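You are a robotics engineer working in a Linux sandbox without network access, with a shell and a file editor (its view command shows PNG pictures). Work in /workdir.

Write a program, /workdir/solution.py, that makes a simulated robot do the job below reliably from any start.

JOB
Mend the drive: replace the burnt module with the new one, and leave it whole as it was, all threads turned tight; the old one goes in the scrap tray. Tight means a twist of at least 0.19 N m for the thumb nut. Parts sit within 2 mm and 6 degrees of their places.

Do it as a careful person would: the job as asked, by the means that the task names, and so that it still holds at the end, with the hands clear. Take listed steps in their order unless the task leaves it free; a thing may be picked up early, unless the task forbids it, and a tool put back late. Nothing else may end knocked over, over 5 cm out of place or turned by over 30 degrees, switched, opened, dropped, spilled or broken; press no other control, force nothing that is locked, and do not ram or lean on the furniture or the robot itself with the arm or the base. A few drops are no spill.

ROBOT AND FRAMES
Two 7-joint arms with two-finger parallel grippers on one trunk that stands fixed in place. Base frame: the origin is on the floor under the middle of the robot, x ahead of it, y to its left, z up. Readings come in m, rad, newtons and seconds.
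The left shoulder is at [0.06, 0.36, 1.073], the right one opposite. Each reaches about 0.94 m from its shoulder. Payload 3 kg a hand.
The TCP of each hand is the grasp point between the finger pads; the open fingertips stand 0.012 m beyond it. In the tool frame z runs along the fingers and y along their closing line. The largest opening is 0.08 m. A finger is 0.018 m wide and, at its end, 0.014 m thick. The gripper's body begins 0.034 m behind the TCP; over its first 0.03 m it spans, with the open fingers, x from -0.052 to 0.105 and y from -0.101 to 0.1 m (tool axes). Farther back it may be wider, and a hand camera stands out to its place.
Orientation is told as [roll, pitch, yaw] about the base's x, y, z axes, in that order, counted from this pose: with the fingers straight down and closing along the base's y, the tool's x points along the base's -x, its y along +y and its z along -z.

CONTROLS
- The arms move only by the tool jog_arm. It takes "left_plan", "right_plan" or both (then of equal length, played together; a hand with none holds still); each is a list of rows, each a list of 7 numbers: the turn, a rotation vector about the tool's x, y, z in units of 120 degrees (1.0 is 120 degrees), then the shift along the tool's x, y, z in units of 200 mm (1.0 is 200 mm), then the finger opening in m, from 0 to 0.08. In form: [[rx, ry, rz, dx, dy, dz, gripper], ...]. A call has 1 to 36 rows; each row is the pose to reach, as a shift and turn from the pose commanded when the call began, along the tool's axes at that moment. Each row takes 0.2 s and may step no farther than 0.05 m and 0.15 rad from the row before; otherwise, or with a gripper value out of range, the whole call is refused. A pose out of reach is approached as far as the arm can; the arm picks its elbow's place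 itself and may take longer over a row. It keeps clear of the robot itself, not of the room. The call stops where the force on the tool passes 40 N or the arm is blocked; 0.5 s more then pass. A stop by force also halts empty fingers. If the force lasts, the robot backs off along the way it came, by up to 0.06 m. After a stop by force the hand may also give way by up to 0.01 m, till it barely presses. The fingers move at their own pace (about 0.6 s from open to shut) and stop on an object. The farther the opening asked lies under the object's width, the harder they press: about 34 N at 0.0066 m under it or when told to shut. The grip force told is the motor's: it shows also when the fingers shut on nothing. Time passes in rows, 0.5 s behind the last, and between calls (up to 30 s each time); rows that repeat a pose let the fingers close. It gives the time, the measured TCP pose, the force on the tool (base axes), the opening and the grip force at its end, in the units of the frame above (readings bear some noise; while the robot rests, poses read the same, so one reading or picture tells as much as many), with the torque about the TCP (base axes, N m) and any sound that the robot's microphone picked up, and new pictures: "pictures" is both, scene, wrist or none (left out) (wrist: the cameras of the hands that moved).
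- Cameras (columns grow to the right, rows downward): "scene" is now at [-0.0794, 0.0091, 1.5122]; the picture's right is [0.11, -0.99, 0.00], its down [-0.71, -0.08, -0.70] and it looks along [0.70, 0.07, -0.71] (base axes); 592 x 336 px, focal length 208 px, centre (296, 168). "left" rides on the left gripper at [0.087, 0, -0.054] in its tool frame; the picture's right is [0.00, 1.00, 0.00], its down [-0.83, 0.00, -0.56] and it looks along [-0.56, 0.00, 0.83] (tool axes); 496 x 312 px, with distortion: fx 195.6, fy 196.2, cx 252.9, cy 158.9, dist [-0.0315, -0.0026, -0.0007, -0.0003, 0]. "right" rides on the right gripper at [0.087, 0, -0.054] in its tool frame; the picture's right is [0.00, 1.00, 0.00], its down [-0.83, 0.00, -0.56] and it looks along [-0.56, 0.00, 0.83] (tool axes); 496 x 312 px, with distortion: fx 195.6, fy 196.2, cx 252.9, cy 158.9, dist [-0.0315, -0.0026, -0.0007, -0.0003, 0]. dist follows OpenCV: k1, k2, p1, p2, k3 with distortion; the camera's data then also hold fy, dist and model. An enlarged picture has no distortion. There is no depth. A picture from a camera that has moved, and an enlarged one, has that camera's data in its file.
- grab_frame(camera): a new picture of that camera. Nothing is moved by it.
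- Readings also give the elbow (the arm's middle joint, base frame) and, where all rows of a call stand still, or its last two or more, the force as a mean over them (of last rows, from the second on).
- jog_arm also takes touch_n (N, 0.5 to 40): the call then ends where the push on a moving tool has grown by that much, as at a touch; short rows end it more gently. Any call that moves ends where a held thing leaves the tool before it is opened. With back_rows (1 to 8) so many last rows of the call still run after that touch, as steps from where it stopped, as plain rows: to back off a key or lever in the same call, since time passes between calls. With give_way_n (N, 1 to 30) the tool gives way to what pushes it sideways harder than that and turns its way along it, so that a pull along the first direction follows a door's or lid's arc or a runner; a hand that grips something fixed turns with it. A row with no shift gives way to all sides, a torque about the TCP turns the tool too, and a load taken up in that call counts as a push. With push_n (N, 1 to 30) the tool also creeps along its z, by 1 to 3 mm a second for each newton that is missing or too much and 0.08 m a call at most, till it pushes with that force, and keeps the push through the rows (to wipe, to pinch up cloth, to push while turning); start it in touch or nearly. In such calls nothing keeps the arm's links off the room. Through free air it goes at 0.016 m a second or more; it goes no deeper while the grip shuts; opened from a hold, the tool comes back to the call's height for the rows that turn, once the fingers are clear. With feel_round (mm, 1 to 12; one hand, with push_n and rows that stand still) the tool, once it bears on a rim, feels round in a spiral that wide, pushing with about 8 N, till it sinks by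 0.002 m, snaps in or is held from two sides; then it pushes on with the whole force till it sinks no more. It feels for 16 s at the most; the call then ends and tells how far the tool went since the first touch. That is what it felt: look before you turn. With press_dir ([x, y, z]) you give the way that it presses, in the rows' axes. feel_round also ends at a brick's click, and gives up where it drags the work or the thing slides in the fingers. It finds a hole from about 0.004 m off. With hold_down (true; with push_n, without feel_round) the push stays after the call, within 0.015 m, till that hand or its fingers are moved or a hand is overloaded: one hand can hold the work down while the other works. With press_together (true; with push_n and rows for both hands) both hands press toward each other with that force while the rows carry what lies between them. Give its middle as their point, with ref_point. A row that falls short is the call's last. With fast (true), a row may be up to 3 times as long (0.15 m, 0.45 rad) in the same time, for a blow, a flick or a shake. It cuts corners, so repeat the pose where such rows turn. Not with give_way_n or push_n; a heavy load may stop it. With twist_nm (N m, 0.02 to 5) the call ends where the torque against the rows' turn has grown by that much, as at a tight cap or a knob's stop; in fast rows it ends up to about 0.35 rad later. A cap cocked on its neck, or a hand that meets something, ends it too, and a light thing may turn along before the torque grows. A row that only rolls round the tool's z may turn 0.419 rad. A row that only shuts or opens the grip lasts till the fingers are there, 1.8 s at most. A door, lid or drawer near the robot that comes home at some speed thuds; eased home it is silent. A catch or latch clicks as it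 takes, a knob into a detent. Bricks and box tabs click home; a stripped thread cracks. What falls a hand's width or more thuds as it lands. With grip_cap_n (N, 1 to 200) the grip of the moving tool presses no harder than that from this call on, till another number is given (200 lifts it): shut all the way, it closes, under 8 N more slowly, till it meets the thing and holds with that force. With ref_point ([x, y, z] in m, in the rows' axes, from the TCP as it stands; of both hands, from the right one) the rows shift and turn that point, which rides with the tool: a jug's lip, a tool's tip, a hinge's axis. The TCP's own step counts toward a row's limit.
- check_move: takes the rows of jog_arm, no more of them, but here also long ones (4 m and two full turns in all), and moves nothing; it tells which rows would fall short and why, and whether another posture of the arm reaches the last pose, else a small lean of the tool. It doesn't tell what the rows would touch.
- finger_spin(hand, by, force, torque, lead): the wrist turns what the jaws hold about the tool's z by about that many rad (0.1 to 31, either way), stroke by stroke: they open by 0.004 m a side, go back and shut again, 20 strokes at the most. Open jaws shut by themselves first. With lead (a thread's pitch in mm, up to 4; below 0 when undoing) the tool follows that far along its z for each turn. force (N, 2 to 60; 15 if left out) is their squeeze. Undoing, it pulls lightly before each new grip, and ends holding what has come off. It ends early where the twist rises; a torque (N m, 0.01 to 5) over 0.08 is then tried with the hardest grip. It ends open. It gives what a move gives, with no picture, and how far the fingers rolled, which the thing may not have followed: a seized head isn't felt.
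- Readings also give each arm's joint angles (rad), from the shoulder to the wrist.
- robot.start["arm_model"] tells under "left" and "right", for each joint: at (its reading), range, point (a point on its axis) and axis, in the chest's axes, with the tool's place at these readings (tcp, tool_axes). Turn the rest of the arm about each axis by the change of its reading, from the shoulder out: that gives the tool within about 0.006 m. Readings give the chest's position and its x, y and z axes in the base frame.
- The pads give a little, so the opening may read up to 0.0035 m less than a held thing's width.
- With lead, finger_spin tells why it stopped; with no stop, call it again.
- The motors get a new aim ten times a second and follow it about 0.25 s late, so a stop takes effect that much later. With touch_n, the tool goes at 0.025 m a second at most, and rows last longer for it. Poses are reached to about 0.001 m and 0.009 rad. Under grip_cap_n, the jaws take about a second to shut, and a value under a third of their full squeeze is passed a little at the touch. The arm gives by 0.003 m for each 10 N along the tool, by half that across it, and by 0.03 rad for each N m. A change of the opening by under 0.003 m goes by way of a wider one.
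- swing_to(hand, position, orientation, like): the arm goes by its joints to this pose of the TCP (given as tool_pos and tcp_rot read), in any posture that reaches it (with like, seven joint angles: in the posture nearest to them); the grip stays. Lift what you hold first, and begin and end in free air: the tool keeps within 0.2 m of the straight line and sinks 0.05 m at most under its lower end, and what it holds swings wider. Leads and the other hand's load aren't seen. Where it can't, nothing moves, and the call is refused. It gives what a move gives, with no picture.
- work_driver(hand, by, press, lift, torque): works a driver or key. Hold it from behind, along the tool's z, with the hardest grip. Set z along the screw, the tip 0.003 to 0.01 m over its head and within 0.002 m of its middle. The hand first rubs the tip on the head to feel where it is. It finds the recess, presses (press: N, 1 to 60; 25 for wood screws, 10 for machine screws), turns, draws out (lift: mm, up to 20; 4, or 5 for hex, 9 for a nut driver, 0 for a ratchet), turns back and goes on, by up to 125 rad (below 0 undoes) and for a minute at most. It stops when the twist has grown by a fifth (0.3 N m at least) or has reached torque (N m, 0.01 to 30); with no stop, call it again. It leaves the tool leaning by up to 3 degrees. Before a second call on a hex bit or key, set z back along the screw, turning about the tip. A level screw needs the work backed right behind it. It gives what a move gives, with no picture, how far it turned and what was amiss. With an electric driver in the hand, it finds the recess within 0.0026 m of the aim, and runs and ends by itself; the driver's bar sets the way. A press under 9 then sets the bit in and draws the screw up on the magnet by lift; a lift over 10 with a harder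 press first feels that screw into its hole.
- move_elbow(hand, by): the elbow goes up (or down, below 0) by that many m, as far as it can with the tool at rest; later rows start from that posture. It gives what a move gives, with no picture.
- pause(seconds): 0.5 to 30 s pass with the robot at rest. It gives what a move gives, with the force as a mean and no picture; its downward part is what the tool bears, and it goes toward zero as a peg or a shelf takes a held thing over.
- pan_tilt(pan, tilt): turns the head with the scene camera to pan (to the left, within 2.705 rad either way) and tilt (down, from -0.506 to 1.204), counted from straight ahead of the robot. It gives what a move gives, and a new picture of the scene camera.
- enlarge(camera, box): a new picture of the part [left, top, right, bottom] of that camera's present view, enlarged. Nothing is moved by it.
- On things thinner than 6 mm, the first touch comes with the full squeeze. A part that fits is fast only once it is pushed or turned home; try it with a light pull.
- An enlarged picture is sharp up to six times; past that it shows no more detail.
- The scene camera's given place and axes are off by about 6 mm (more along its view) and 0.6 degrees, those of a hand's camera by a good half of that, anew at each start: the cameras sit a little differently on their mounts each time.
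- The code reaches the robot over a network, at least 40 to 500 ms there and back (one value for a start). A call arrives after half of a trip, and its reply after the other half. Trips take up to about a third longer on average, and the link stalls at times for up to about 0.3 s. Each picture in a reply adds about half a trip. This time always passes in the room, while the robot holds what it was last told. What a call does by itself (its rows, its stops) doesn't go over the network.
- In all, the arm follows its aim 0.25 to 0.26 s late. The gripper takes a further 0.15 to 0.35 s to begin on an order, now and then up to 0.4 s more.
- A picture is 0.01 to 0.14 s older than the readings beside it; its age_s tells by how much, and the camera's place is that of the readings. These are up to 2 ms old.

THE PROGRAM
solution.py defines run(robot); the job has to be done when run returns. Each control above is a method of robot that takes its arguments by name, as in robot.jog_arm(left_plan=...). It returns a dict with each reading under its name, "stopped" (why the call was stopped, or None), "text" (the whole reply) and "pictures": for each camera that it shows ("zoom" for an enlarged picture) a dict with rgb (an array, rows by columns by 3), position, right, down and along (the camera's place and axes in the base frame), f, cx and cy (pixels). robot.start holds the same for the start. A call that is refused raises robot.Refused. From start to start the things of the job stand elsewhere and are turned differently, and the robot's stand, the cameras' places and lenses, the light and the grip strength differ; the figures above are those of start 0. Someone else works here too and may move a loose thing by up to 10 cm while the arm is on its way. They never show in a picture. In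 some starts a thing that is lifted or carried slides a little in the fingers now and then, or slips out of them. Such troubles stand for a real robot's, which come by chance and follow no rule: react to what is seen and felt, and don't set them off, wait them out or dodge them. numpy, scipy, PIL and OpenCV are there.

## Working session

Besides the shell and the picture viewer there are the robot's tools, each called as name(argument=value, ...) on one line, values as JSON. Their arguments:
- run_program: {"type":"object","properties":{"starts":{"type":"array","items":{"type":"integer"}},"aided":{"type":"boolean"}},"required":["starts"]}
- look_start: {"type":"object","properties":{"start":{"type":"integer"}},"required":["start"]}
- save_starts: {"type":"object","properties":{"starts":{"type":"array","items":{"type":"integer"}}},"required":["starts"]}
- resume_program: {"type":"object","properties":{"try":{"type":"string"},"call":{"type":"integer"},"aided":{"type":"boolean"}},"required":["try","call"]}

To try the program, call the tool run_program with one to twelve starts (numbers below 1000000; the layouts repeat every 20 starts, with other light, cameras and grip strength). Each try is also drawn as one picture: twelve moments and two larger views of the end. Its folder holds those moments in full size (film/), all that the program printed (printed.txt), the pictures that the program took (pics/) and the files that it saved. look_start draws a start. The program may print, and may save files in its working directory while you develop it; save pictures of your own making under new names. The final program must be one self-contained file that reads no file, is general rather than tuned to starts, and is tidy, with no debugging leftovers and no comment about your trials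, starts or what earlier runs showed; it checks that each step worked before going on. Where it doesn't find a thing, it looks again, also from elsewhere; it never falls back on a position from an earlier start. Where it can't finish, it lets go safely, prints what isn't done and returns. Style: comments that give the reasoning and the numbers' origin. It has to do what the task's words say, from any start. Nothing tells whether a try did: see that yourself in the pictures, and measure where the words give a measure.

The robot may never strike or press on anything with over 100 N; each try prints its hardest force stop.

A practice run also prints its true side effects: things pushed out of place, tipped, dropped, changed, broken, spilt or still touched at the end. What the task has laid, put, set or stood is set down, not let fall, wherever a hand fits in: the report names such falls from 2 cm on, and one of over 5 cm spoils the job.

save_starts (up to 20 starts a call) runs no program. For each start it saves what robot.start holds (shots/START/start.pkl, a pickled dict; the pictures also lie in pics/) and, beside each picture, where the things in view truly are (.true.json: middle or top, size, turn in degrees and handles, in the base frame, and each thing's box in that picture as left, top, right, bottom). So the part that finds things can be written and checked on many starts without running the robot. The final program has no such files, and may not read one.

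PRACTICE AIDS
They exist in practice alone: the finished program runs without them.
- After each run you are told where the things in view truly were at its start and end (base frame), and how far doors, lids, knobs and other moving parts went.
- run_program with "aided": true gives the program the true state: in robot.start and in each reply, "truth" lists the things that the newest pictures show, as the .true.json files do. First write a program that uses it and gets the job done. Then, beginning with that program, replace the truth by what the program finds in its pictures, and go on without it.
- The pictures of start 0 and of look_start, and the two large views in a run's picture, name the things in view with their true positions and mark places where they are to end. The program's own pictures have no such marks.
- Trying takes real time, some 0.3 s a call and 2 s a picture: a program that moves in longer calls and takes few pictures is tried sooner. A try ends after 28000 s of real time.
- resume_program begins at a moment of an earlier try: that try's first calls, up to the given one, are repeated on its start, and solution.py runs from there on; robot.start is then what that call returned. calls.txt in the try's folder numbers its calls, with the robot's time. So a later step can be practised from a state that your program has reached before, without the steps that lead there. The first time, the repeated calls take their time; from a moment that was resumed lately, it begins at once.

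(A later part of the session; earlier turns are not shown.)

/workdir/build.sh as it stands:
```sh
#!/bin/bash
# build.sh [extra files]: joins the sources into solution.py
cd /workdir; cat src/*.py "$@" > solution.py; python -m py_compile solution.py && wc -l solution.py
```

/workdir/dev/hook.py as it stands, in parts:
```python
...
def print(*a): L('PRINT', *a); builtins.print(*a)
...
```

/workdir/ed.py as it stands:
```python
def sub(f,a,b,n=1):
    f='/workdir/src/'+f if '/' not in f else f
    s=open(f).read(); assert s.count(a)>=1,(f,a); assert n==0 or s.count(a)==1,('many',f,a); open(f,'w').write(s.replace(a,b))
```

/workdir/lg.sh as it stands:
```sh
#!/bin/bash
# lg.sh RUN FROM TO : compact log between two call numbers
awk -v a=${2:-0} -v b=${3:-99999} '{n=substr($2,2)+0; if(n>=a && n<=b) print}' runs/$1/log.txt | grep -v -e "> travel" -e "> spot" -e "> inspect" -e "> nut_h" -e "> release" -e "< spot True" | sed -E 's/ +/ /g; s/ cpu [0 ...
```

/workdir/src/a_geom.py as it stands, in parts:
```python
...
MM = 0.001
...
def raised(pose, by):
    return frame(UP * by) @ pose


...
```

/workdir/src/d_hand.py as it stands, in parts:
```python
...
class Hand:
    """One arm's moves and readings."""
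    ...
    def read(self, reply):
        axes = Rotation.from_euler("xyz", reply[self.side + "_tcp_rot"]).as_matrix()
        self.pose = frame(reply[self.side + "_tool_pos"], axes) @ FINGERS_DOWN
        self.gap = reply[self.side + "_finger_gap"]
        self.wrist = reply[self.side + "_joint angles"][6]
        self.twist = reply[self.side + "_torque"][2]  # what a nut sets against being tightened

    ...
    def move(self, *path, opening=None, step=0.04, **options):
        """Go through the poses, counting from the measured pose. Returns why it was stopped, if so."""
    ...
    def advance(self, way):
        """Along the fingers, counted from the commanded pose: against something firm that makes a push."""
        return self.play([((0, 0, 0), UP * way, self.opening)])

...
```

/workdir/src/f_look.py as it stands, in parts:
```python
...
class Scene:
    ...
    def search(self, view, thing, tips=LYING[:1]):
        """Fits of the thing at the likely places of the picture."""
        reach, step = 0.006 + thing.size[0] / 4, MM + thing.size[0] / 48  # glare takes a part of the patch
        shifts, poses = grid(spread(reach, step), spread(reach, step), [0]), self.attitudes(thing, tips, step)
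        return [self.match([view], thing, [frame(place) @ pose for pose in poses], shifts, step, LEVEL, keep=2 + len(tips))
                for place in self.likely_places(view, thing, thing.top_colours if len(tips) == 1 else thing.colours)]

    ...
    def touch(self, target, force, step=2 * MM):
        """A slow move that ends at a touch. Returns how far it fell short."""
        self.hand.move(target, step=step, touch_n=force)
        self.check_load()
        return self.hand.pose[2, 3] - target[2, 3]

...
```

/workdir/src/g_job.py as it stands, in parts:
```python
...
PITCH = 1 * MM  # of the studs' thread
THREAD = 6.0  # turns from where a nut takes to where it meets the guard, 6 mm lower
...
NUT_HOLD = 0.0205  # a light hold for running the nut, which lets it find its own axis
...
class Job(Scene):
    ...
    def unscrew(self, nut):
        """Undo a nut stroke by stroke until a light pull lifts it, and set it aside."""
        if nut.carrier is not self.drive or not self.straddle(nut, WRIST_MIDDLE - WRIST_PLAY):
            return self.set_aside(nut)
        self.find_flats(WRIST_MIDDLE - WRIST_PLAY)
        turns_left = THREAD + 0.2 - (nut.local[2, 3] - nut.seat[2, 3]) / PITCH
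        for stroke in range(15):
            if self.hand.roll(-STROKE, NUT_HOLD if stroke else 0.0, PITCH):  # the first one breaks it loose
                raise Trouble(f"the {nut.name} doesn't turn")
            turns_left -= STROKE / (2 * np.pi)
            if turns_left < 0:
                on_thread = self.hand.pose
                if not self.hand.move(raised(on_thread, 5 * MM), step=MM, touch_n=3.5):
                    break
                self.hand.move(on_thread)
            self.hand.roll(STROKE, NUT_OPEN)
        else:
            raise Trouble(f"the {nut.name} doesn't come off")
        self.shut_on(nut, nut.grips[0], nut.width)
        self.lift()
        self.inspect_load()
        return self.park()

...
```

```bash
cd /workdir; ./lg.sh 042_start18 105 150 | cut -c1-170 | head -70
```

```text
314.0 #105 jog n1 rz-0.11 d [-1.1 -2.5 18.3] g38.0 -> [714.6 122.3 859.9] j7 -2.62 gap 38.7 F [0.3, 0.2, -0.7] Tz -0.02 
315.0 #106 jog n1 rz0.00 d [0.5 -0.2 -0.3] g38.0 -> [715.1 122.5 859.9] j7 -2.63 gap 38.7 F [-1.3, 1.1, -0.6] Tz 0.0 
316.7 #107 jog n4 rz-0.00 d [0.1 0.1 15.7] g38.0 {'touch_n': 10} -> [715.5 122.3 844.3] j7 -2.63 gap 38.7 F [-0.7, -0.7, 0.1] Tz 0.02 
317.7 #108 jog n1 rz-0.00 d [-0.4 -0.1 0.1] g38.0 -> [715.5 122.6 844.5] j7 -2.62 gap 38.7 F [0.8, -0.2, 0.3] Tz -0.04 
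317.7 #108 < straddle True (715.2 122.5 828.2 y-143.1 t0.0) ERR [-0.8 -0.5 -0.3] y19.9 tilt 0
319.0 #109 jog n1 rz0.00 d [0. 0. 0.] g20.5 -> [715.5 122.8 844.5] j7 -2.62 gap 23.9 F [0.6, 0.7, -0.5] Tz -0.01 
323.9 #110 jog n13 rz-4.71 d [-0. -0. -0.7] g0.0 -> [714.5 122.4 844.8] j7 1.65 gap 23.2 F [-0.4, 0.0, 0.4] Tz 0.0 
328.3 #111 jog n13 rz4.71 d [0. 0. 0.] g35.0 -> [715.4 123. 845.5] j7 -2.62 gap 35.6 F [0.4, 0.0, -0.7] Tz 0.0 
332.1 #112 jog n13 rz-4.71 d [-0. -0. -0.7] g20.5 -> [714.6 121.2 846.2] j7 1.66 gap 23.8 F [-3.2, -4.2, 1.1] Tz 0.0 
334.2 #113 jog n6 rz-0.00 d [0. -0. -5.] g20.5 {'touch_n': 3.5} -> [715.7 123.1 850.6] j7 1.66 gap 23.8 F [-0.7, 0.8, -0.4] Tz 0.01 
335.6 #114 jog n1 rz0.00 d [0. 0. 0.] g0.0 -> [715.4 122.9 850.7] j7 1.65 gap 23.2 F [0.2, -1.1, 0.3] Tz 0.0 
335.6 #114 > lift
337.3 #115 jog n4 rz0.00 d [0. -0. -15.8] g0.0 {'touch_n': 8} -> [714.6 122.9 866.6] j7 1.66 gap 23.2 F [0.3, 0.7, 0.1] Tz 0.0 
337.3 #116 match m033_116_second_nut 0.70 n74 e4.3 (714.4 121.9 850.0 y82.2 t1.9) ERR [0.4 -0.9 0.5] y22.2 tilt 1
337.3 #116 < held True second nut tool off grip [-0.3 0. -0.4] [0. -1.7 -0.] ERR [0.4 -0.9 0.5] y22.2 tilt 1
337.3 #116 > park
340.7 #117 jog n8 rz0.00 d [-78.9 -75.3 91.9] g0.0 -> [799.7 190.2 774.2] j7 1.57 gap 23.2 F [0.3, 0.0, -0.2] Tz 0.03 
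340.7 #118 match m034_118_second_nut 0.61 n71 e3.4 (799.9 191.7 756.4 y82.1 t2.3) ERR [-0.2 1.4 -1.2] y-21.9 tilt 2
340.7 #118 < held True second nut tool off grip [1. 0.1 -1.5] [0.1 0.8 0.] ERR [-0.2 1.4 -1.2] y-21.9 tilt 2
340.7 #118 > set_down
344.5 #119 jog n11 rz0.00 d [1.5 -0.3 20.3] g0.0 {'touch_n': 5} -> [801.9 189.7 757.1] j7 1.55 gap 23.2 F [-0.7, 0.5, 2.4] Tz 0.01 
346.0 #120 jog n1 rz0.00 d [0. 0. 0.] g34.2 -> [800.6 189.6 754.] j7 1.55 gap 34.2 F [0.0, 0.1, -0.1] Tz 0.02 
347.7 #121 jog n4 rz-0.00 d [0. -1.2 -33.1] g34.2 -> [801.4 189.3 787.3] j7 1.55 gap 34.2 F [0.6, 0.2, -0.2] Tz 0.01 
347.7 #121 > set_aside finger guard
347.7 #121 > pick finger guard
350.9 #122 jog n12 rz1.18 d [92.5 109.8 -94.3] g80.0 -> [682.1 113.9 883.5] j7 0.62 gap 79.9 F [-0.8, -0.1, 0.5] Tz 0.0 
350.9 #123 match m035_123_drive 0.17 n1189 e-0.9 (679.0 112.5 740.0 y-166.4 t0.0) ERR [-13. 20.5 0.] y-38.4 tilt 0
350.9 #123 < spot False (680.3 113.5 740.0 y-165.6 t0.0) ERR [-11.7 21.5 0.] y-37.6 tilt 0
350.9 #123 > seek drive
353.8 #124 jog n3 rz0.00 d [0.1 0.1 -57.] g80.0 -> [681.5 114.3 939.2] j7 0.62 gap 79.9 F [-0.5, 0.6, -0.5] Tz -0.03 
356.8 #125 jog n11 rz1.19 d [12.5 27.4 -0.7] g80.0 -> [661.9 137.4 941.1] j7 -0.53 gap 79.9 F [0.0, -0.6, -0.2] Tz 0.0 
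356.8 #126 match m036_126_drive 0.66 n1122 e15.3 (691.7 92.1 740.0 y-127.8 t0.0) ERR [-0.3 0.1 0.] y0.2 tilt 0
356.8 #126 > confirm drive
361.7 #127 jog n3 rz0.00 d [-53.7 -2. 58.5] g80.0 -> [691. 94.2 881.7] j7 -0.47 gap 79.9 F [-0.3, 0.0, 0.3] Tz -0.01 
361.7 #128 match m037_128_drive 0.69 n1214 e17.0 (691.8 92.3 740.0 y-127.8 t0.0) ERR [-0.2 0.3 0.] y0.2 tilt 0
361.7 #128 < confirm True (692.1 92.2 740.0 y-127.8 t0.0) ERR [0.1 0.2 0.] y0.2 tilt 0
366.5 #129 jog n12 rz1.29 d [-2. -0.3 -0.9] g80.0 -> [692.8 91.5 882.3] j7 -1.64 gap 79.9 F [0.8, -0.4, 0.1] Tz 0.01 
366.5 #130 match m038_130_drive 0.74 n1230 e18.9 (691.8 92.1 740.0 y-127.7 t0.0) ERR [-0.2 0.1 0.] y0.3 tilt 0
366.5 #130 match m039_130_finger_guard 0.82 n476 e13.4 (691.6 92.2 813.0 y-127.8 t0.0) ERR [-0.4 -0.8 0.] y0.2 tilt 0
366.5 #130 > take finger guard
369.9 #131 jog n2 rz0.00 d [0. -1.5 30.6] g64.0 -> [692. 92.7 852.6] j7 -1.64 gap 63.9 F [0.8, 0.4, -0.3] Tz 0.01 
371.1 #132 jog n2 rz-0.01 d [-0.5 0. 10.6] g64.0 -> [691. 92.1 842.7] j7 -1.62 gap 63.9 F [-0.4, -0.2, -0.5] Tz -0.01 
372.2 #133 jog n1 rz0.00 d [0.5 0.4 0.7] g64.0 -> [691.7 92.1 841.7] j7 -1.63 gap 63.9 F [-0.3, -0.1, -0.2] Tz -0.03 
373.9 #134 jog n4 rz0.00 d [0.1 -0.2 15.2] g64.0 {'touch_n': 10} -> [691.8 91.6 826.3] j7 -1.63 gap 63.9 F [-0.5, 1.0, 0.5] Tz -0.02 
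375.8 #135 jog n1 rz0.00 d [0. 0. 0.] g0.0 -> [691.9 91.7 826.3] j7 -1.63 gap 48.9 F [0.7, 0.5, -0.5] Tz -0.01 
375.8 #135 > lift
378.3 #136 jog n8 rz-0.00 d [0.1 0.2 -37.9] g0.0 {'touch_n': 8} -> [691.6 92.1 863.9] j7 -1.64 gap 48.9 F [-0.1, -0.4, 0.0] Tz -0.01 
378.3 #137 match m040_137_finger_guard 0.76 n455 e12.0 (691.3 91.9 850.7 y-127.9 t0.4) ERR [-0.7 -0.1 -0.3] y0.1 tilt 0
378.3 #137 < held True finger guard tool off grip [-0.2 0.1 0.1] [-0.1 0.4 0.2] ERR [-0.7 -0.1 -0.3] y0.1 tilt 0
378.3 #137 > park
382.1 #138 jog n9 rz0.00 d [-55.7 -149.1 92.] g0.0 -> [541.1 141.3 773.] j7 -1.49 gap 48.9 F [-0.3, 0.5, 0.2] Tz -0.04 
382.1 #139 match m041_139_finger_guard 0.77 n459 e12.1 (539.6 141.3 759.6 y-127.8 t0.2) ERR [-0.4 -0.7 -0.4] y0.2 tilt 0
382.1 #139 < held True finger guard tool off grip [-0.1 0.1 0.1] [-0.1 0.3 0.2] ERR [-0.4 -0.7 -0.4] y0.2 tilt 0
382.1 #139 > set_down
386.2 #140 jog n12 rz-0.00 d [-0.8 1.1 23.6] g0.0 {'touch_n': 5} -> [541.3 139.1 753.7] j7 -1.47 gap 48.9 F [0.1, 0.0, 0.4] Tz -0.05 TOUCH12ged by as muc 
387.9 #141 jog n1 rz0.00 d [0. 0. 0.] g59.9 -> [540.8 139.1 753.7] j7 -1.46 gap 60.1 F [-0.8, 0.6, -0.1] Tz 0.03 
389.5 #142 jog n4 rz0.00 d [0.6 0.5 -30.] g59.9 -> [541.1 138.8 783.1] j7 -1.50 gap 60.1 F [0.6, 0.9, -0.8] Tz -0.03 
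389.5 #142 > set_aside fan
389.5 #142 > pick fan
391.8 #143 jog n7 rz-0.00 d [56.5 147.3 -100.] g80.0 -> [691.1 92.9 882.6] j7 -1.64 gap 80.1 F [-0.9, -0.5, -0.9] Tz 0.0 
391.8 #144 match m042_144_drive 0.71 n1134 e17.2 (691.6 92.1 740.0 y-127.8 t0.0) ERR [-0.4 0.1 0.] y0.2 tilt 0
391.8 #144 match m043_144_fan 0.71 n363 e9.8 (691.5 92.3 798.0 y-127.9 t0.0) ERR [-0.5 -0.7 0.5] y0.1 tilt 0
391.8 #144 > take fan
395.0 #145 jog n3 rz-0.00 d [-0.3 1.2 40.6] g64.0 -> [692.5 91.8 841.4] j7 -1.62 gap 63.9 F [0.7, -0.3, 0.1] Tz 0.01 
396.1 #146 jog n1 rz0.00 d [-0.2 -1.1 9.4] g64.0 -> [692.4 92.5 832.] j7 -1.63 gap 63.9 F [0.6, 1.1, 0.3] Tz -0.01 
397.2 #147 jog n1 rz-0.00 d [-0.7 -0.6 0.] g64.0 -> [691.2 92.4 831.9] j7 -1.62 gap 63.9 F [0.2, -0.3, 0.1] Tz 0.03 
399.0 #148 jog n5 rz0.00 d [0.1 0.3 19.4] g64.0 {'touch_n': 10} -> [692.3 91.7 813.] j7 -1.62 gap 63.9 F [-1.1, -0.2, -0.5] Tz 0.03 
400.1 #149 jog n1 rz-0.00 d [-0. -1. 0.5] g64.0 -> [690.8 92.5 812.] j7 -1.61 gap 63.9 F [-0.1, 0.2, -0.5] Tz 0.0 
401.1 #150 jog n1 rz0.00 d [0.3 0.7 -0.5] g64.0 -> [691.3 91.5 812.2] j7 -1.62 gap 63.9 F [0.8, 0.5, 0.5] Tz -0.01 
```

```bash
cd /workdir; ./lg.sh 042_start19 60 150 | cut -c1-150 | grep -v "rz4.71 d .0. 0. 0.. g35" | head -110
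```

```text
155.2 #60 jog n4 rz0.00 d [-0.7 0. -30.] g34.5 -> [628.3 28.3 785.1] j7 1.21 gap 34.1 F [0.6, 0.0, 0.9] Tz 0.0 
155.2 #60 > unscrew second nut
155.2 #60 > straddle second nut
160.7 #61 jog n24 rz2.85 d [-116.4 -49.5 -82.9] g60.0 -> [748.3 67.2 869.8] j7 -1.56 gap 60.3 F [-0.9, -0.2, 0.1] Tz 0.0 
163.3 #62 jog n10 rz1.06 d [35.5 28.2 -9.5] g60.0 -> [790.1 82.6 879.4] j7 -2.64 gap 60.3 F [-0.4, -0.5, 0.6] Tz -0.03 
163.3 #63 match m029_63_drive 0.67 n1225 e16.6 (756.4 70.0 740.0 y-160.5 t0.0) ERR [-0.6 -0. 0.] y0.5 tilt 0
163.3 #63 match m030_63_second_nut 0.54 n89 e3.2 (790.4 81.8 822.3 y-138.0 t0.4) ERR [-0.6 -0.2 -0.2] y-22.0 tilt 0
163.3 #63 < nut_height -0.0007211357099384808 (790.3 81.8 822.3 y-138.0 t0.0) ERR [-0.7 -0.2 -0.2] y-22.0 tilt 0
166.0 #64 jog n1 rz0.00 d [0.5 0.1 25.1] g38.0 -> [789.3 82.1 855.5] j7 -2.63 gap 38.5 F [-0.4, 0.9, -0.1] Tz -0.01 
166.8 #65 jog n1 rz0.00 d [1. 0.2 1.2] g38.0 -> [791.3 82.1 853.9] j7 -2.64 gap 38.5 F [0.3, -1.2, 0.5] Tz 0.01 
167.6 #66 jog n1 rz0.00 d [-1. 0.3 -0.4] g38.0 -> [791.1 82. 853.5] j7 -2.64 gap 38.5 F [-0.1, -0.3, -0.6] Tz 0.01 
168.4 #67 jog n1 rz0.00 d [-0.8 0.2 -0.8] g38.0 -> [790.3 82.6 854.4] j7 -2.64 gap 38.5 F [1.1, -0.3, 0.4] Tz -0.03 
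170.1 #68 jog n5 rz-0.01 d [0.1 0.9 16.1] g38.0 {'touch_n': 10} -> [790. 82. 838.8] j7 -2.63 gap 38.5 F [-0.6, 0.8, 0.2] Tz -0.03 
170.9 #69 jog n1 rz0.00 d [0.3 0.2 0.5] g38.0 -> [790.2 81.6 837.9] j7 -2.63 gap 38.5 F [-0.5, -0.7, 0.0] Tz -0.05 
170.9 #69 < straddle True (790.3 81.8 822.3 y-138.0 t0.0) ERR [-0.7 -0.2 -0.2] y-22.0 tilt 0
172.1 #70 jog n1 rz0.00 d [0. 0. 0.] g20.5 -> [790.5 82.1 837.8] j7 -2.63 gap 23.9 F [-1.5, 3.5, 0.6] Tz -0.02 
175.8 #71 jog n13 rz-4.71 d [-0. -0. -0.7] g0.0 -> [790.7 83.2 838.4] j7 1.81 gap 23.4 F [5.1, 3.8, -0.5] Tz -0.05 
183.1 #73 jog n13 rz-4.71 d [-0. -0. -0.7] g20.5 -> [790.8 83.7 839.4] j7 1.81 gap 23.6 F [-1.8, 4.6, 1.7] Tz 0.01 
190.6 #75 jog n13 rz-4.71 d [-0. -0. -0.7] g20.5 -> [789.9 83.9 840.8] j7 1.80 gap 23.5 F [-2.8, 6.2, 2.9] Tz 0.01 
198.0 #77 jog n13 rz-4.71 d [-0. -0. -0.7] g20.5 -> [790.2 81.9 840.1] j7 1.80 gap 23.7 F [1.5, -2.3, 0.2] Tz -0.05 
205.5 #79 jog n13 rz-4.71 d [-0. -0. -0.7] g20.5 -> [790.9 82.5 840.7] j7 1.80 gap 23.8 F [-2.8, 2.9, -0.9] Tz 0.0 
212.9 #81 jog n13 rz-4.71 d [-0. -0. -0.7] g20.5 -> [790.4 84.2 842.8] j7 1.80 gap 23.6 F [-0.6, 5.2, -0.2] Tz 0.02 
220.4 #83 jog n13 rz-4.71 d [-0. -0. -0.7] g20.5 -> [791. 83.9 843.7] j7 1.80 gap 23.3 F [-3.6, 6.1, 3.3] Tz -0.02 
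228.0 #85 jog n13 rz-4.71 d [-0. -0. -0.7] g20.5 -> [790.8 82.1 843.8] j7 1.79 gap 24.0 F [2.0, 2.6, -0.1] Tz -0.01 
235.5 #87 jog n13 rz-4.71 d [-0. -0. -0.7] g20.5 -> [790.7 82.5 845.5] j7 1.80 gap 24.0 F [1.0, 3.9, 0.7] Tz -0.03 
242.9 #89 jog n13 rz-4.71 d [-0. -0. -0.7] g20.5 -> [791.1 81.7 844.7] j7 1.80 gap 23.7 F [2.6, -0.4, -0.1] Tz 0.0 
244.4 #90 jog n6 rz-0.00 d [0. 0. -5.] g20.5 {'touch_n': 3.5} -> [790.8 81.4 846.1] j7 1.80 gap 23.7 F [4.1, 0.1, -0.9] Tz 0.01 TOUCH4ged by as much 
245.2 #91 jog n1 rz-0.00 d [-0.3 -0.3 1.4] g20.5 -> [791.1 81.7 845.1] j7 1.80 gap 23.7 F [1.9, -0.5, -0.4] Tz -0.03 
252.5 #93 jog n13 rz-4.71 d [-0. -0. -0.7] g20.5 -> [790.9 84.1 845.4] j7 1.80 gap 24.0 F [1.8, 3.2, 0.0] Tz 0.02 
254.0 #94 jog n6 rz-0.00 d [0. 0. -5.] g20.5 {'touch_n': 3.5} -> [791. 83.8 847.3] j7 1.80 gap 24.0 F [-0.7, 2.8, -0.5] Tz -0.02 TOUCH4ged by as much 
254.8 #95 jog n1 rz-0.00 d [-0.3 0.1 1.9] g20.5 -> [791.1 83.9 845.] j7 1.80 gap 24.0 F [0.2, 2.0, 0.0] Tz -0.01 
261.8 #97 jog n13 rz-4.71 d [-0. -0. -0.7] g20.5 -> [791.3 83.4 846.3] j7 1.80 gap 23.5 F [0.0, 4.0, -0.3] Tz -0.05 
263.9 #98 jog n6 rz0.00 d [0. 0. -5.] g20.5 {'touch_n': 3.5} -> [791. 83. 848.1] j7 1.80 gap 23.5 F [0.1, 1.6, -0.4] Tz -0.01 TOUCH6ged by as much 
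264.7 #99 jog n1 rz-0.00 d [-0.4 -0.3 1.8] g20.5 -> [791.1 83.3 846.8] j7 1.80 gap 23.5 F [-0.4, 2.5, -0.4] Tz -0.03 
272.0 #101 jog n13 rz-4.71 d [-0. -0. -0.7] g20.5 -> [790.9 83.5 847.9] j7 1.80 gap 23.7 F [3.2, 0.8, -0.1] Tz 0.01 
273.9 #102 jog n6 rz-0.00 d [0. 0. -5.] g20.5 {'touch_n': 3.5} -> [791. 82.9 851.7] j7 1.80 gap 23.7 F [1.3, 0.9, 0.5] Tz 0.03 TOUCH6ged by as much 
274.7 #103 jog n1 rz-0.00 d [-0.6 0.1 3.8] g20.5 -> [791.4 83.3 847.8] j7 1.80 gap 23.7 F [2.7, 3.2, 0.2] Tz -0.03 
282.2 #105 jog n13 rz-4.71 d [-0. -0. -0.7] g20.5 -> [790.4 83.2 847.8] j7 1.80 gap 24.5 F [-2.3, 2.2, 0.0] Tz 0.03 
283.3 #106 jog n6 rz0.00 d [0. 0. -5.] g20.5 {'touch_n': 3.5} -> [790.4 83.1 847.8] j7 1.80 gap 24.7 F [-0.4, 0.3, -0.2] Tz 0.03 TOUCH2ged by as much 
284.1 #107 jog n1 rz0.00 d [-0.1 0. -0.] g20.5 -> [790.5 83.1 847.8] j7 1.80 gap 24.7 F [-4.3, 1.6, 0.2] Tz -0.02 
292.5 #109 jog n13 rz-4.71 d [-0. -0. -0.7] g20.5 -> [788.8 82.3 848.2] j7 1.80 gap 25.4 F [-8.5, 2.7, 2.1] Tz -0.15 
293.8 #110 jog n6 rz0.00 d [0. 0. -5.] g20.5 {'touch_n': 3.5} -> [790.2 83. 847.8] j7 1.80 gap 25.4 F [-0.8, 0.6, -1.0] Tz -0.06 TOUCH4ged by as much 
294.6 #111 jog n1 rz0.00 d [0.8 1.4 -0.4] g20.5 -> [790.2 83. 847.8] j7 1.80 gap 25.4 F [0.0, 0.3, -3.0] Tz 0.0 
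298.3 #112 !! TROUBLE the second nut doesn't come off
298.3 #112 PRINT Trying again, as the second nut doesn't come off.
298.3 #112 > recover
299.5 #113 jog n1 rz0.00 d [0. 0. 0.] g45.2 -> [788.7 82.6 849.2] j7 -2.65 gap 45.4 F [0.2, -0.3, -0.4] Tz 0.01 
300.9 #114 jog n4 rz0.00 d [-0.1 0.1 -30.] g45.2 -> [788.9 82. 879.2] j7 -2.65 gap 45.4 F [-0.4, -0.2, 0.6] Tz 0.0 
300.9 #114 > unscrew second nut
300.9 #114 > straddle second nut
301.9 #115 jog n2 rz0.01 d [1.4 0.1 0.9] g60.0 -> [790.8 81.8 878.3] j7 -2.65 gap 60.4 F [0.0, -0.7, 0.3] Tz 0.0 
301.9 #116 match m031_116_drive 0.26 n1251 e2.0 (761.1 59.7 740.0 y-151.3 t0.0) ERR [0.1 3.7 0.] y-8.3 tilt 0
301.9 #116 match m032_116_drive 0.63 n1245 e15.3 (760.7 55.4 740.0 y-143.4 t0.0) ERR [-0.3 -0.6 0.] y-0.4 tilt 0
301.9 #116 match m033_116_drive 0.63 n1245 e15.3 (760.7 55.4 740.0 y-143.4 t0.0) ERR [-0.3 -0.6 0.] y-0.4 tilt 0
301.9 #116 match m034_116_second_nut 0.55 n86 e3.2 (789.5 76.9 828.4 y-120.8 t0.5) ERR [-0.6 -1.1 -0.1] y20.2 tilt 0
301.9 #116 < nut_height 0.005433406227774107 (789.5 76.8 828.4 y-120.8 t0.0) ERR [-0.5 -1.2 -0.1] y20.2 tilt 0
307.0 #117 jog n5 rz0.49 d [-1.1 4.5 18.] g38.0 -> [790.7 77.5 859.8] j7 -3.13 gap 38.3 F [-0.3, -0.4, 0.0] Tz 0.01 
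307.8 #118 jog n1 rz-0.00 d [-0.6 1.2 -0.6] g38.0 -> [788.8 76.8 861.] j7 -3.12 gap 38.3 F [0.2, -0.5, 0.9] Tz 0.02 
308.6 #119 jog n1 rz-0.00 d [0.6 -0.4 0.6] g38.0 -> [790. 77.3 860.6] j7 -3.12 gap 38.3 F [-0.2, 0.1, 0.1] Tz 0.02 
309.5 #120 jog n1 rz-0.00 d [-0.2 0.7 0.2] g38.0 -> [788.8 75.1 859.9] j7 -3.11 gap 38.3 F [0.7, -0.2, 0.8] Tz -0.01 
310.9 #121 jog n4 rz0.00 d [-0.3 -1.8 15.5] g38.0 {'touch_n': 10} -> [789.3 76.9 845.5] j7 -3.12 gap 38.3 F [-0.3, 0.9, 1.0] Tz -0.01 
311.8 #122 jog n1 rz-0.00 d [0.2 -0. 1.1] g38.0 -> [789.2 76.3 843.7] j7 -3.12 gap 38.3 F [0.4, -0.3, 0.1] Tz 0.0 
312.6 #123 jog n1 rz0.00 d [0. -0.6 -0.7] g38.0 -> [789.5 77.2 844.7] j7 -3.12 gap 38.3 F [0.0, 0.3, 0.8] Tz 0.01 
312.6 #123 < straddle True (789.5 76.8 828.4 y-120.8 t0.0) ERR [-0.5 -1.2 -0.1] y20.2 tilt 0
313.6 #124 jog n1 rz0.00 d [0. 0. 0.] g20.5 -> [789.8 77.4 844.7] j7 -3.12 gap 23.9 F [0.1, 1.1, -0.1] Tz 0.0 
317.5 #125 jog n13 rz-4.71 d [-0. -0. -0.7] g0.0 -> [790.2 79.1 844.1] j7 1.33 gap 25.2 F [-1.0, 2.4, 0.3] Tz -0.09 
324.6 #127 jog n13 rz-4.71 d [-0. -0. -0.7] g20.5 -> [789. 80. 845.7] j7 1.33 gap 25.3 F [-2.9, 2.1, -0.4] Tz -0.18 
325.9 #128 jog n6 rz0.00 d [-0. 0. -5.] g20.5 {'touch_n': 3.5} -> [789. 80. 845.7] j7 1.33 gap 25.2 F [-1.3, 2.6, -0.1] Tz -0.17 TOUCH3ged by as much 
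326.7 #129 jog n1 rz0.00 d [0. 0. 0.] g20.5 -> [789.2 79.9 845.8] j7 1.33 gap 25.2 F [-5.3, 5.2, 1.0] Tz -0.18 
334.9 #131 jog n13 rz-4.71 d [-0. -0. -0.7] g20.5 -> [789.8 77.4 846.2] j7 1.33 gap 23.6 F [2.8, -3.5, -0.3] Tz -0.11 
336.1 #132 jog n6 rz-0.00 d [0. -0. -5.] g20.5 {'touch_n': 3.5} -> [789.3 77.8 846.3] j7 1.33 gap 23.7 F [-1.1, -0.8, -0.3] Tz -0.06 TOUCH3ged by as m
336.9 #133 jog n1 rz0.00 d [0.1 -0.6 0.1] g20.5 -> [789.3 77.8 846.3] j7 1.33 gap 23.7 F [-0.4, 0.0, -0.7] Tz -0.01 
344.5 #135 jog n13 rz-4.71 d [-0. -0. -0.7] g20.5 -> [789.4 78.7 847.1] j7 1.33 gap 24.5 F [-2.1, 2.6, -0.4] Tz -0.01 
345.8 #136 jog n6 rz0.00 d [-0. 0. -5.] g20.5 {'touch_n': 3.5} -> [789.4 78.7 847.1] j7 1.33 gap 24.5 F [0.4, 0.5, -0.8] Tz 0.07 TOUCH3ged by as much 
346.6 #137 jog n1 rz-0.00 d [0. 0. 0.] g20.5 -> [789.4 78.7 847.1] j7 1.33 gap 24.5 F [-1.0, 2.3, 0.8] Tz 0.04 
353.6 #139 jog n13 rz-4.71 d [-0. -0. -0.7] g20.5 -> [789.1 79.1 847.1] j7 1.33 gap 25.0 F [-1.2, 3.0, 0.2] Tz 0.0 
355.1 #140 jog n6 rz0.00 d [0. 0. -5.] g20.5 {'touch_n': 3.5} -> [789.6 79.3 847.1] j7 1.33 gap 25.0 F [-1.2, 3.5, -0.6] Tz -0.04 TOUCH4ged by as much
355.9 #141 jog n1 rz-0.00 d [0.4 0.3 0.] g20.5 -> [789.6 79.3 847.1] j7 1.33 gap 25.0 F [-3.2, 4.9, -0.5] Tz -0.03 
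363.6 #143 jog n13 rz-4.71 d [-0. -0. -0.7] g20.5 -> [789.5 78.9 848.4] j7 1.34 gap 25.3 F [-3.6, 4.2, 0.0] Tz -0.02 
365.1 #144 jog n6 rz-0.00 d [-0. 0. -5.] g20.5 {'touch_n': 3.5} -> [789.5 78.8 848.4] j7 1.34 gap 25.1 F [-0.5, 0.0, -0.3] Tz 0.01 TOUCH4ged by as muc
365.9 #145 jog n1 rz-0.00 d [-0.1 0.1 0.] g20.5 -> [789.5 78.8 848.4] j7 1.34 gap 25.1 F [0.1, -0.1, 0.6] Tz 0.0 
373.1 #147 jog n13 rz-4.71 d [-0. -0. -0.7] g20.5 -> [790. 78.8 849.2] j7 1.34 gap 25.4 F [0.3, 1.8, 0.6] Tz -0.04 
374.6 #148 jog n6 rz-0.00 d [-0. 0. -5.] g20.5 {'touch_n': 3.5} -> [790. 78.8 849.2] j7 1.34 gap 25.2 F [0.2, 0.5, 0.1] Tz -0.02 TOUCH4ged by as much 
375.4 #149 jog n1 rz-0.00 d [0. 0. 0.] g20.5 -> [790. 78.8 849.2] j7 1.34 gap 25.2 F [-2.1, 2.3, -0.4] Tz -0.04 
```

```bash
cd /workdir; cat > dev/t35.py <<'E'
import re,glob,sys,numpy as np
for d in sorted(sum((glob.glob('runs/%s_*'%r) for r in sys.argv[1:]),[])):
    L=open(d+'/log.txt').read().split('\n'); out=[]; cur=None; lastF=None; z0=None
    for l in L:
        if '> unscrew' in l: cur=[]; out.append(cur); strokes=0; z0=None
        elif re.search(r'> (set_aside|fit|lift)',l): cur=None
        if cur is None or ' jog ' not in l: continue
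        F=np.array(eval(re.search(r'F (\[.*?\])',l)[1])); z=float(re.search(r'-> \[\s*\S+\s+\S+\s+(\S+?)\s*\]',l)[1]); Tz=float(re.search(r'Tz (\S+)',l)[1])
        if 'rz-4.71' in l:
            lastF=F; strokes+=1; zl=z; Tl=Tz
            if z0 is None: z0=z
        if "'touch_n': 3.5" in l: cur.append('s%d:%.1fN%s%s(%.1f)'%(strokes,np.hypot(*lastF[:2]),'T' if abs(Tl)>.09 else '','x' if 'STOP' in l else '+',z-zl))
    print(d[5:],' | '.join(' '.join(c) for c in out))
E
python dev/t35.py 038 040 041 042 | cut -c1-240
```

```text
038_start23 s9:1.1N+(4.9) | s9:0.4N+(5.8)
038_start25 s9:1.7N+(4.2) | s9:1.2N+(3.7)
038_start26 s10:2.8N+(4.9) | s10:0.2N+(4.6)
038_start28 s9:2.6N+(5.2) | s9:0.4N+(5.5)
038_start30 s9:3.1N+(5.4) | s9:0.7N+(4.6)
038_start31 s9:0.6N+(5.0) | s10:5.8Nx(0.9) s11:2.3Nx(1.2) s12:2.8Nx(2.0) s13:3.7N+(5.1)
038_start35 s10:0.6N+(6.1) | s9:3.8N+(5.1)
038_start39 s9:3.0N+(4.9) | s10:5.7Nx(1.3) s11:3.6Nx(1.5) s12:3.2Nx(2.0) s13:4.3N+(5.0)
040_start100 s9:3.1N+(5.6) | s9:0.6N+(5.2)
040_start101 s9:0.9N+(4.8) | s10:2.8Nx(2.8) s11:3.0N+(5.6)
040_start102 s9:1.0N+(4.8) | s9:0.6N+(4.3)
040_start104 s10:0.6N+(5.7) | s10:0.2N+(4.7)
040_start107 s10:0.2N+(4.8) | s10:1.2N+(4.2)
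040_start109 s10:0.6N+(5.6) | s10:0.2N+(5.3)
040_start112 s9:2.6N+(5.3) | s10:0.6N+(5.0)
040_start113 s10:0.7N+(4.1) | s10:3.5N+(5.7)
040_start114 s9:0.4N+(4.7) | s10:1.1N+(4.7)
040_start116 s10:0.6N+(4.8) | s10:0.3N+(3.9)
040_start117 s10:1.2N+(5.0) | s10:2.9N+(5.6)
040_start118 s9:2.7N+(5.8) | s10:4.5Nx(1.2) s11:4.0Nx(1.2) s12:3.3N+(4.5)
041_start120 s10:0.6N+(5.1) | s10:0.1N+(3.7)
041_start123 s9:0.3N+(5.3) | s9:1.6N+(4.4)
041_start124 s10:1.3N+(5.5) |  | s10:0.5N+(4.8)
041_start125 s9:0.6N+(5.1) | s9:3.5N+(5.3)
041_start126 s10:1.1N+(4.4) | s10:0.7N+(4.1)
041_start128 s9:0.9N+(5.2) | s9:1.7N+(4.4)
041_start130 s9:2.7N+(5.4) | s10:1.6N+(4.9)
041_start131 s10:1.2N+(5.6) | s10:7.0Nx(1.8) s11:3.5Nx(0.9) s12:2.9Nx(2.9) s13:3.9N+(3.5)
041_start132 s9:1.0N+(5.1) | s10:3.5N+(4.4)
041_start133 s10:0.9N+(4.4) | s10:2.1N+(5.0)
041_start135 s9:0.8N+(5.5) | s10:4.7N+(5.0)
041_start139 s9:3.3N+(5.0) | s9:4.0Nx(1.8) s10:3.4Nx(1.9) s11:4.0Nx(1.7) s12:4.4Nx(2.3) s13:1.2N+(5.6)
042_start1 s9:3.1N+(5.4) | s10:3.2N+(4.4)
042_start11 s9:0.4N+(4.7) |  | s9:6.2Nx(2.0) s10:4.0Nx(1.5) s11:4.5Nx(1.8) s12:2.4Nx(0.9) s13:2.9N+(5.7) |  | 
042_start14 s9:2.2N+(5.5) | s9:0.6N+(4.3)
042_start16 s9:0.9N+(5.5) | s9:0.4N+(4.2)
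042_start17 s10:1.6N+(5.4) | s10:0.4N+(4.3)
042_start18 s9:0.1N+(4.6) | s10:6.1Nx(1.1) s11:3.8Nx(1.3) s12:3.2Nx(2.0) s13:3.6Nx(0.0) s14:3.9Nx(0.0) s15:0.7Nx(0.0) | s2:5.3N+(4.4)
042_start19 s9:1.4N+(5.0) | s10:2.6Nx(1.4) s11:3.7Nx(1.9) s12:4.0Nx(1.8) s13:3.3Nx(3.8) s14:3.2Nx(0.0) s15:8.9NTx(-0.4) | s2:3.6NTx(0.0) s3:4.5NTx(0.1) s4:3.3Nx(0.0) s5:3.2Nx(0.0) s6:5.5Nx(0.0) s7:1.8Nx(0.0) s8:5.4NTx(0.4) s9:3.9N+(4.5)
042_start2 s9:3.3N+(6.0) | s9:2.7Nx(0.7) s10:0.5N+(5.6)
042_start3 s9:0.8N+(5.4) | s9:0.9N+(6.2)
042_start4 s10:1.0N+(4.5) | s10:0.1N+(5.1)
042_start7 s9:1.5N+(4.6) | s9:0.9N+(6.2)
042_start9 s10:2.2Nx(2.4) s11:2.1N+(4.8) |  | s9:3.1N+(5.4) | 
```

```bash
cd /workdir; sed -n '76,80p' runs/042_start18/calls.txt | cut -c1-200; cat > dev/x1.py <<'E'


def run(robot):
    h = Hand(robot, "left"); h.opening = NUT_HOLD
    def st(tag, r=None):
        r = robot.enlarge(camera="left", box=[150, 100, 350, 226])
        T = r['truth']; T = T['things'] if isinstance(T, dict) else T
        p = robot.pause(seconds=0.6); h.read(p)
        print(tag, np.round(np.array(p['left_tool_pos']) * 1e3, 1), 'F', p['left_ft_force'], 'T', p['left_torque'], 'gap %.1f' % (h.gap * 1e3),
              [(t['name'][:5], np.round(np.array(t['centre']) * 1e3, 1).tolist(), t['yaw'], t['tilt']) for t in T if 'centre' in t and (t['name'] in ('motor drive', 'finger guard') or t['name'] == 'thumb nut' and t['centre'][2] > 0.8)])
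    st('start')
    for k in range(3):
        h.advance(-0.002); st('up 2')
    for k in range(3):
        h.advance(-0.002); st('up 2')
E
./build.sh dev/x1.py
```

```text
76 242.0 s jog_arm
77 246.0 s jog_arm
78 247.8 s jog_arm
79 248.9 s jog_arm
80 252.6 s jog_arm
1885 solution.py
```

resume_program(try="042_start18", call=77, aided=true)

```text
start 18: the program ran to its end; ended at 267 s after 20 calls; force stops 0; side effects: wj drive nut0 is still touched; picture: runs/043_start18/film.png
truly, at the start (base frame, m): motor drive middle [0.681, 0.115, 0.787], turned -172.0 degrees; new module middle [0.545, 0.027, 0.755], turned -48.0 degrees; drive heat sink middle [0.681, 0.115, 0.786], turned -172.0 degrees; drive fan middle [0.681, 0.115, 0.805], turned -172.0 degrees; finger guard middle [0.681, 0.115, 0.818], turned -172.0 degrees; thumb nut middle [0.717, 0.12, 0.83], turned -172.0 degrees; thumb nut middle [0.645, 0.11, 0.83], turned -172.0 degrees; scrap tray top [0.53, -0.12, 0.744], turned -135.0 degrees; scrap tray middle [0.53, -0.12, 0.752], turned -135.0 degrees; motor drive leaflet middle [0.785, -0.111, 0.873], turned -136.0 degrees; spares plate middle [0.545, 0.027, 0.744], turned -138.0 degrees; placer nozzle middle [0.868, 0.371, 0.769], turned -135.0 degrees; mini reel middle [0.919, 0.285, 0.793], turned -135.0 degrees
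truly, at the end (base frame, m): motor drive middle [0.681, 0.115, 0.787], turned -172.0 degrees; new module middle [0.545, 0.027, 0.755], turned -48.0 degrees; drive heat sink middle [0.682, 0.115, 0.786], turned -172.0 degrees; drive fan middle [0.682, 0.115, 0.805], turned -172.0 degrees; finger guard middle [0.682, 0.115, 0.818], turned -172.0 degrees; thumb nut middle [0.715, 0.119, 0.849], turned 8.0 degrees; thumb nut middle [0.631, 0.22, 0.747], turned 98.0 degrees; scrap tray top [0.53, -0.12, 0.744], turned -135.0 degrees; spares plate middle [0.545, 0.027, 0.744], turned -138.0 degrees; motor drive leaflet middle [0.785, -0.111, 0.873], turned -136.0 degrees; mini reel middle [0.919, 0.285, 0.793], turned -135.0 degrees; mini reel middle [0.943, 0.309, 0.793], turned -135.0 degrees; placer nozzle middle [0.868, 0.371, 0.769], turned -135.0 degrees; scrap tray middle [0.53, -0.12, 0.752], turned -135.0 degrees; reel stand middle [0.933, 0.343, 0.751], turned -135.0 degrees; mini reel middle [0.967, 0.333, 0.793], turned -135.0 degrees
start [716.9 120.8 845.1] F [5.3, 3.8, -0.7] T [0.02, -0.02, 0.02] gap 23.5 [('motor', [682.0, 115.0, 787.0], -172.0, 0), ('finge', [682.0, 115.0, 818.0], -172.0, 0), ('thumb', [717.0, 120.0, 838.0], 9.0, 1)]
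up 2 [716.5 120.5 846.6] F [2.8, 2.6, -1.0] T [0.0, -0.04, 0.01] gap 23.5 [('motor', [681.0, 115.0, 787.0], -172.0, 0), ('finge', [682.0, 115.0, 818.0], -172.0, 0), ('thumb', [716.0, 120.0, 839.0], 9.0, 1)]
up 2 [715.7 119.1 848.6] F [-0.3, -0.7, 0.1] T [0.01, -0.03, -0.03] gap 23.5 [('motor', [681.0, 115.0, 787.0], -172.0, 0), ('finge', [682.0, 115.0, 818.0], -172.0, 0), ('thumb', [715.0, 118.0, 841.0], 8.0, 1)]
up 2 [715.6 118.8 850.9] F [0.1, 0.3, -0.4] T [-0.03, 0.0, -0.01] gap 23.5 [('motor', [681.0, 115.0, 787.0], -172.0, 0), ('finge', [682.0, 115.0, 818.0], -172.0, 0), ('thumb', [715.0, 118.0, 843.0], 8.0, 1)]
up 2 [715.6 118.8 852.6] F [0.5, -0.1, -0.5] T [-0.03, 0.01, 0.0] gap 23.5 [('motor', [681.0, 115.0, 787.0], -172.0, 0), ('finge', [682.0, 115.0, 818.0], -172.0, 0), ('thumb', [715.0, 118.0, 845.0], 8.0, 1)]
up 2 [715.5 120.  854.5] F [-0.1, 0.2, -1.3] T [-0.01, -0.02, 0.01] gap 23.5 [('motor', [681.0, 115.0, 787.0], -172.0, 0), ('finge', [682.0, 115.0, 818.0], -172.0, 0), ('thumb', [715.0, 119.0, 847.0], 8.0, 1)]
up 2 [715.4 119.8 856.3] F [0.5, -0.2, -0.6] T [0.0, -0.04, 0.0] gap 23.5 [('motor', [681.0, 115.0, 787.0], -172.0, 0), ('finge', [682.0, 115.0, 818.0], -172.0, 0), ('thumb', [715.0, 119.0, 849.0], 8.0, 1)]
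```

```bash
cd /workdir; PYTHONPATH=. python - <<'E'
from ed import sub
sub('g_job.py', """        turns_left = THREAD + 0.2 - (nut.local[2, 3] - nut.seat[2, 3]) / PITCH
""", """        turns_left = THREAD + 0.2 - max(0, nut.local[2, 3] - nut.seat[2, 3]) / PITCH
""")
sub('g_job.py', """            if turns_left < 0:
                on_thread = self.hand.pose
                if not self.hand.move(raised(on_thread, 5 * MM), step=MM, touch_n=3.5):
                    break
""", """            if turns_left < 0:  # a free nut may stop a pull too, as its side load on the stud falls away
                on_thread = self.hand.pose
                if any(self.touch(raised(on_thread, 6 * MM), 3.5, step=MM) > -2.5 * MM for _ in range(3)):
                    break
""")
E
ls dev | tr '\n' ' '; grep -l "_restore" dev/*.py; for f in $(grep -l "_restore(" dev/*.py | grep -v hook | tail -2); do echo "--- $f"; cat $f; done; ls runs/042_start18/state*
```

```text
dims.json dims2.json e1.py e10.py e11.py e12.py e13.py e14.py e15.py e16.py e17.py e18.py e19.py e2.py e20.py e3.py e4.py e5.py e6.py e7.py e8.py e9.py hook.py inject.py lastyaw.py lib0.py mounts.pkl ortho.py t1.py t10.py t2.py t20.py t21.py t22.py t23.py t24.py t25.py t3.py t30.py t31.py t32.py t33.py t34.py t35.py t4.py t5.py t6.py t7.py t8.py t9.py vt.py x1.py x_a.py x_elbow.py x_end.py x_feel.py x_t8.py x_tw.py x_tw2.py x_tw3.py x_tw4.py x_tw5.py x_tw6.py x_tw7.py dev/hook.py
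dev/x_t8.py
dev/x_tw3.py
--- dev/x_t8.py
def _sweep(job, nut, step, most, tag, stop=0.7, push=4.5, fine=None):
    P = push * MM
    job.straddle(nut, WRIST_MIDDLE + np.sign(step) * WRIST_PLAY); out = []; done = 0; end = False
    while not end:
        job.find_flats(WRIST_MIDDLE); job.hand.grip(0.0); job.hand.advance(P); gap = job.hand.gap; tw = 0
        while abs(job.hand.wrist - step - WRIST_MIDDLE) < WRIST_PLAY + 0.1 or (job.hand.wrist - WRIST_MIDDLE) * step > 0:
            a = step if fine is None or abs(tw) < 0.07 else np.copysign(fine, step)
            job.hand.roll(a, 0.0, PITCH); r = _S['last']; done += abs(a); _ANG[nut.name] += a; tw = job.hand.twist
            T = r['truth']; T = T['things'] if isinstance(T, dict) else T
            g = [t['tilt'] for t in T if t['name'] == 'finger guard']
            out.append('%.3f:%.2f/%.1f/%s%s' % (_ANG[nut.name] / 2 / np.pi, tw, job.hand.gap * 1e3, _nt(job, nut).split('@')[-1], '/t%s' % g[0] if g and g[0] else ''))
            if done > most or (step > 0 and tw > stop) or job.hand.gap > gap + 0.0009: end = True; break
        job.hand.advance(-P); nut.put(standing(nut.pose[:3, 3], yaw_of(job.hand.pose)), job.drive)
        if not end: job.hand.roll(-np.sign(step) * STROKE, NUT_OPEN); out.append('|')
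    L('SWEEP', tag, nut.name, ' '.join(out))
    job.hand.grip(NUT_OPEN); job.go(raised(job.hand.pose, 0.04), step=0.01, opening=0.06)
def _begin(robot, path):
    job = _restore(robot, path)
    for n in job.nuts: _ANG[n.name] = 5.96 * 2 * np.pi
    job.go(raised(job.hand.pose, 0.04), step=0.01)
    return job
--- dev/x_tw3.py


_ANG = {}
def _yaws(job, tag):
    job.look_at(job.drive)
    L('SWEEP yaws', tag, [(t['centre'], t['yaw'], t['tilt']) for t in _S['truth'].get('thumb nut', [])], 'drive', [(t['centre'], t['yaw']) for t in _S['truth'].get('motor drive', [])])
def _turn(job, nut, step, most, tag, stop=0.6):
    P = 4.5 * MM
    job.straddle(nut, WRIST_MIDDLE + np.sign(step) * WRIST_PLAY); out = []; done = 0; end = False
    while not end:
        job.find_flats(WRIST_MIDDLE); job.hand.grip(0.0); job.hand.advance(P); gap = job.hand.gap; tw = 0
        while abs(job.hand.wrist - step - WRIST_MIDDLE) < WRIST_PLAY + 0.15 or (job.hand.wrist - WRIST_MIDDLE) * step > 0:
            a = step if tw < 0.3 or step < 0 else step / 2.5
            job.hand.roll(a, 0.0, PITCH); r = _S['last']; done += abs(a); _ANG[nut.name] = _ANG.get(nut.name, 0) + a; tw = job.hand.twist
            out.append('%.2f:%.2f/%.0f/%.1f' % (_ANG[nut.name], tw, r['left_ft_force'][2], job.hand.gap * 1e3))
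            if done > most or (step > 0 and (tw > stop or job.hand.gap > gap + 0.0008)): end = True; break
        job.hand.advance(-P); nut.put(standing(nut.pose[:3, 3], yaw_of(job.hand.pose)), job.drive)
        if not end: job.hand.roll(-np.sign(step) * STROKE, NUT_OPEN); out.append('|')
    L('SWEEP', tag, nut.name, ' '.join(out))
    job.hand.grip(NUT_OPEN); job.go(raised(job.hand.pose, 0.04), step=0.01, opening=0.06); _yaws(job, tag)
def _press(job, thing, force=25):
    top = carry(thing.pose, UP * thing.size[2]); yaw = yaw_of(job.hand.pose)
    if thing is job.new: target = thing.pose @ min(thing.grips, key=lambda g: abs(wrap(yaw_of(thing.pose @ g) - yaw))); target = frame(top + (target[:3, 3] - carry(target, (0, 0, 0.012))) - 0.008 * np.array([np.cos(yaw_of(target)), np.sin(yaw_of(target)), 0]), target[:3, :3])
    else: target = tool(top + UP * 0.012, yaw)
    if thing is job.new:
        job.travel(backed(target, 0.03, 0.03), 0.0); job.go(backed(target, 0.002, 0.01), step=0.01)
    else: job.travel(raised(target, 0.02), 0.0)
    job.touch(raised(target, -0.004), 4, step=2 * MM); out = []
    for k in range(7):
        job.hand.advance(1.5 * MM); r = _S['last']; out.append('%.1f/%.0f' % (job.hand.pose[2, 3] * 1e3, r['left_ft_force'][2]))
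        if 'sound' in r['text'] or 'click' in r['text']: out.append(r['text'][-200:])
        if r['left_ft_force'][2] > force: break
    L('SWEEP press', thing.name, ' '.join(out))
    job.hand.advance(-1.5 * MM * (k + 1)); job.go(raised(job.hand.pose, 0.012), step=0.004)
    if thing is job.new: job.go(backed(job.hand.pose, 0.03, 0.03), step=0.01)
    else: job.go(raised(job.hand.pose, 0.03), step=0.01)
_nh = Job.nut_height
class _Low(Exception): pass
def _down(job, nut):
    def nh(self, n, view):
        h = _nh(self, n, view)
        if h is not None and h < 2.1 * MM: raise _Low()
        return h
    Job.nut_height = nh
    try: job.attempt(job.screw_on, nut)
    except _Low: _S['depth'] = 0
    finally: Job.nut_height = _nh
    job.go(raised(job.hand.pose, 0.03), step=0.01)
def _run(robot):
    path = min(_STATES, key=lambda k: abs(k - robot.start['time_s'])); job = _restore(robot, _STATES[path]); a, b = job.nuts
    _down(job, a); _down(job, b)
    _pickle.dump(_state(job), open('state_low_%d.pkl' % _S['n'], 'wb'))
    _yaws(job, 'low')
    _turn(job, a, 0.2, 22, '1 A to stop')
    _turn(job, b, 0.2, 22, '2 B to stop')
    _turn(job, a, -0.2, 4, '3 A undo')
    _turn(job, b, 0.15, 6, '4 B on')
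    _turn(job, a, 0.15, 6, '5 A again')
    _turn(job, b, -0.3, 4, '6 B undo')
    _turn(job, a, -0.3, 4, '7 A undo')
    _press(job, job.layers[2])
    _turn(job, a, 0.2, 3, '8 A part')
    _turn(job, b, 0.2, 3, '9 B part')
    _turn(job, a, 0.1, 4, '10 A')
    _turn(job, b, 0.1, 4, '11 B')
    job.withdraw()

_STATES = {428: '/workdir/runs/030_start1/state_stack_230.pkl', 504: '/workdir/runs/030_start4/state_stack_246.pkl'}
runs/042_start18/state_12.pkl
runs/042_start18/state_121.pkl
runs/042_start18/state_142.pkl
runs/042_start18/state_197.pkl
runs/042_start18/state_213.pkl
runs/042_start18/state_236.pkl
runs/042_start18/state_290.pkl
runs/042_start18/state_316.pkl
runs/042_start18/state_344.pkl
runs/042_start18/state_372.pkl
runs/042_start18/state_49.pkl
runs/042_start18/state_496.pkl
```

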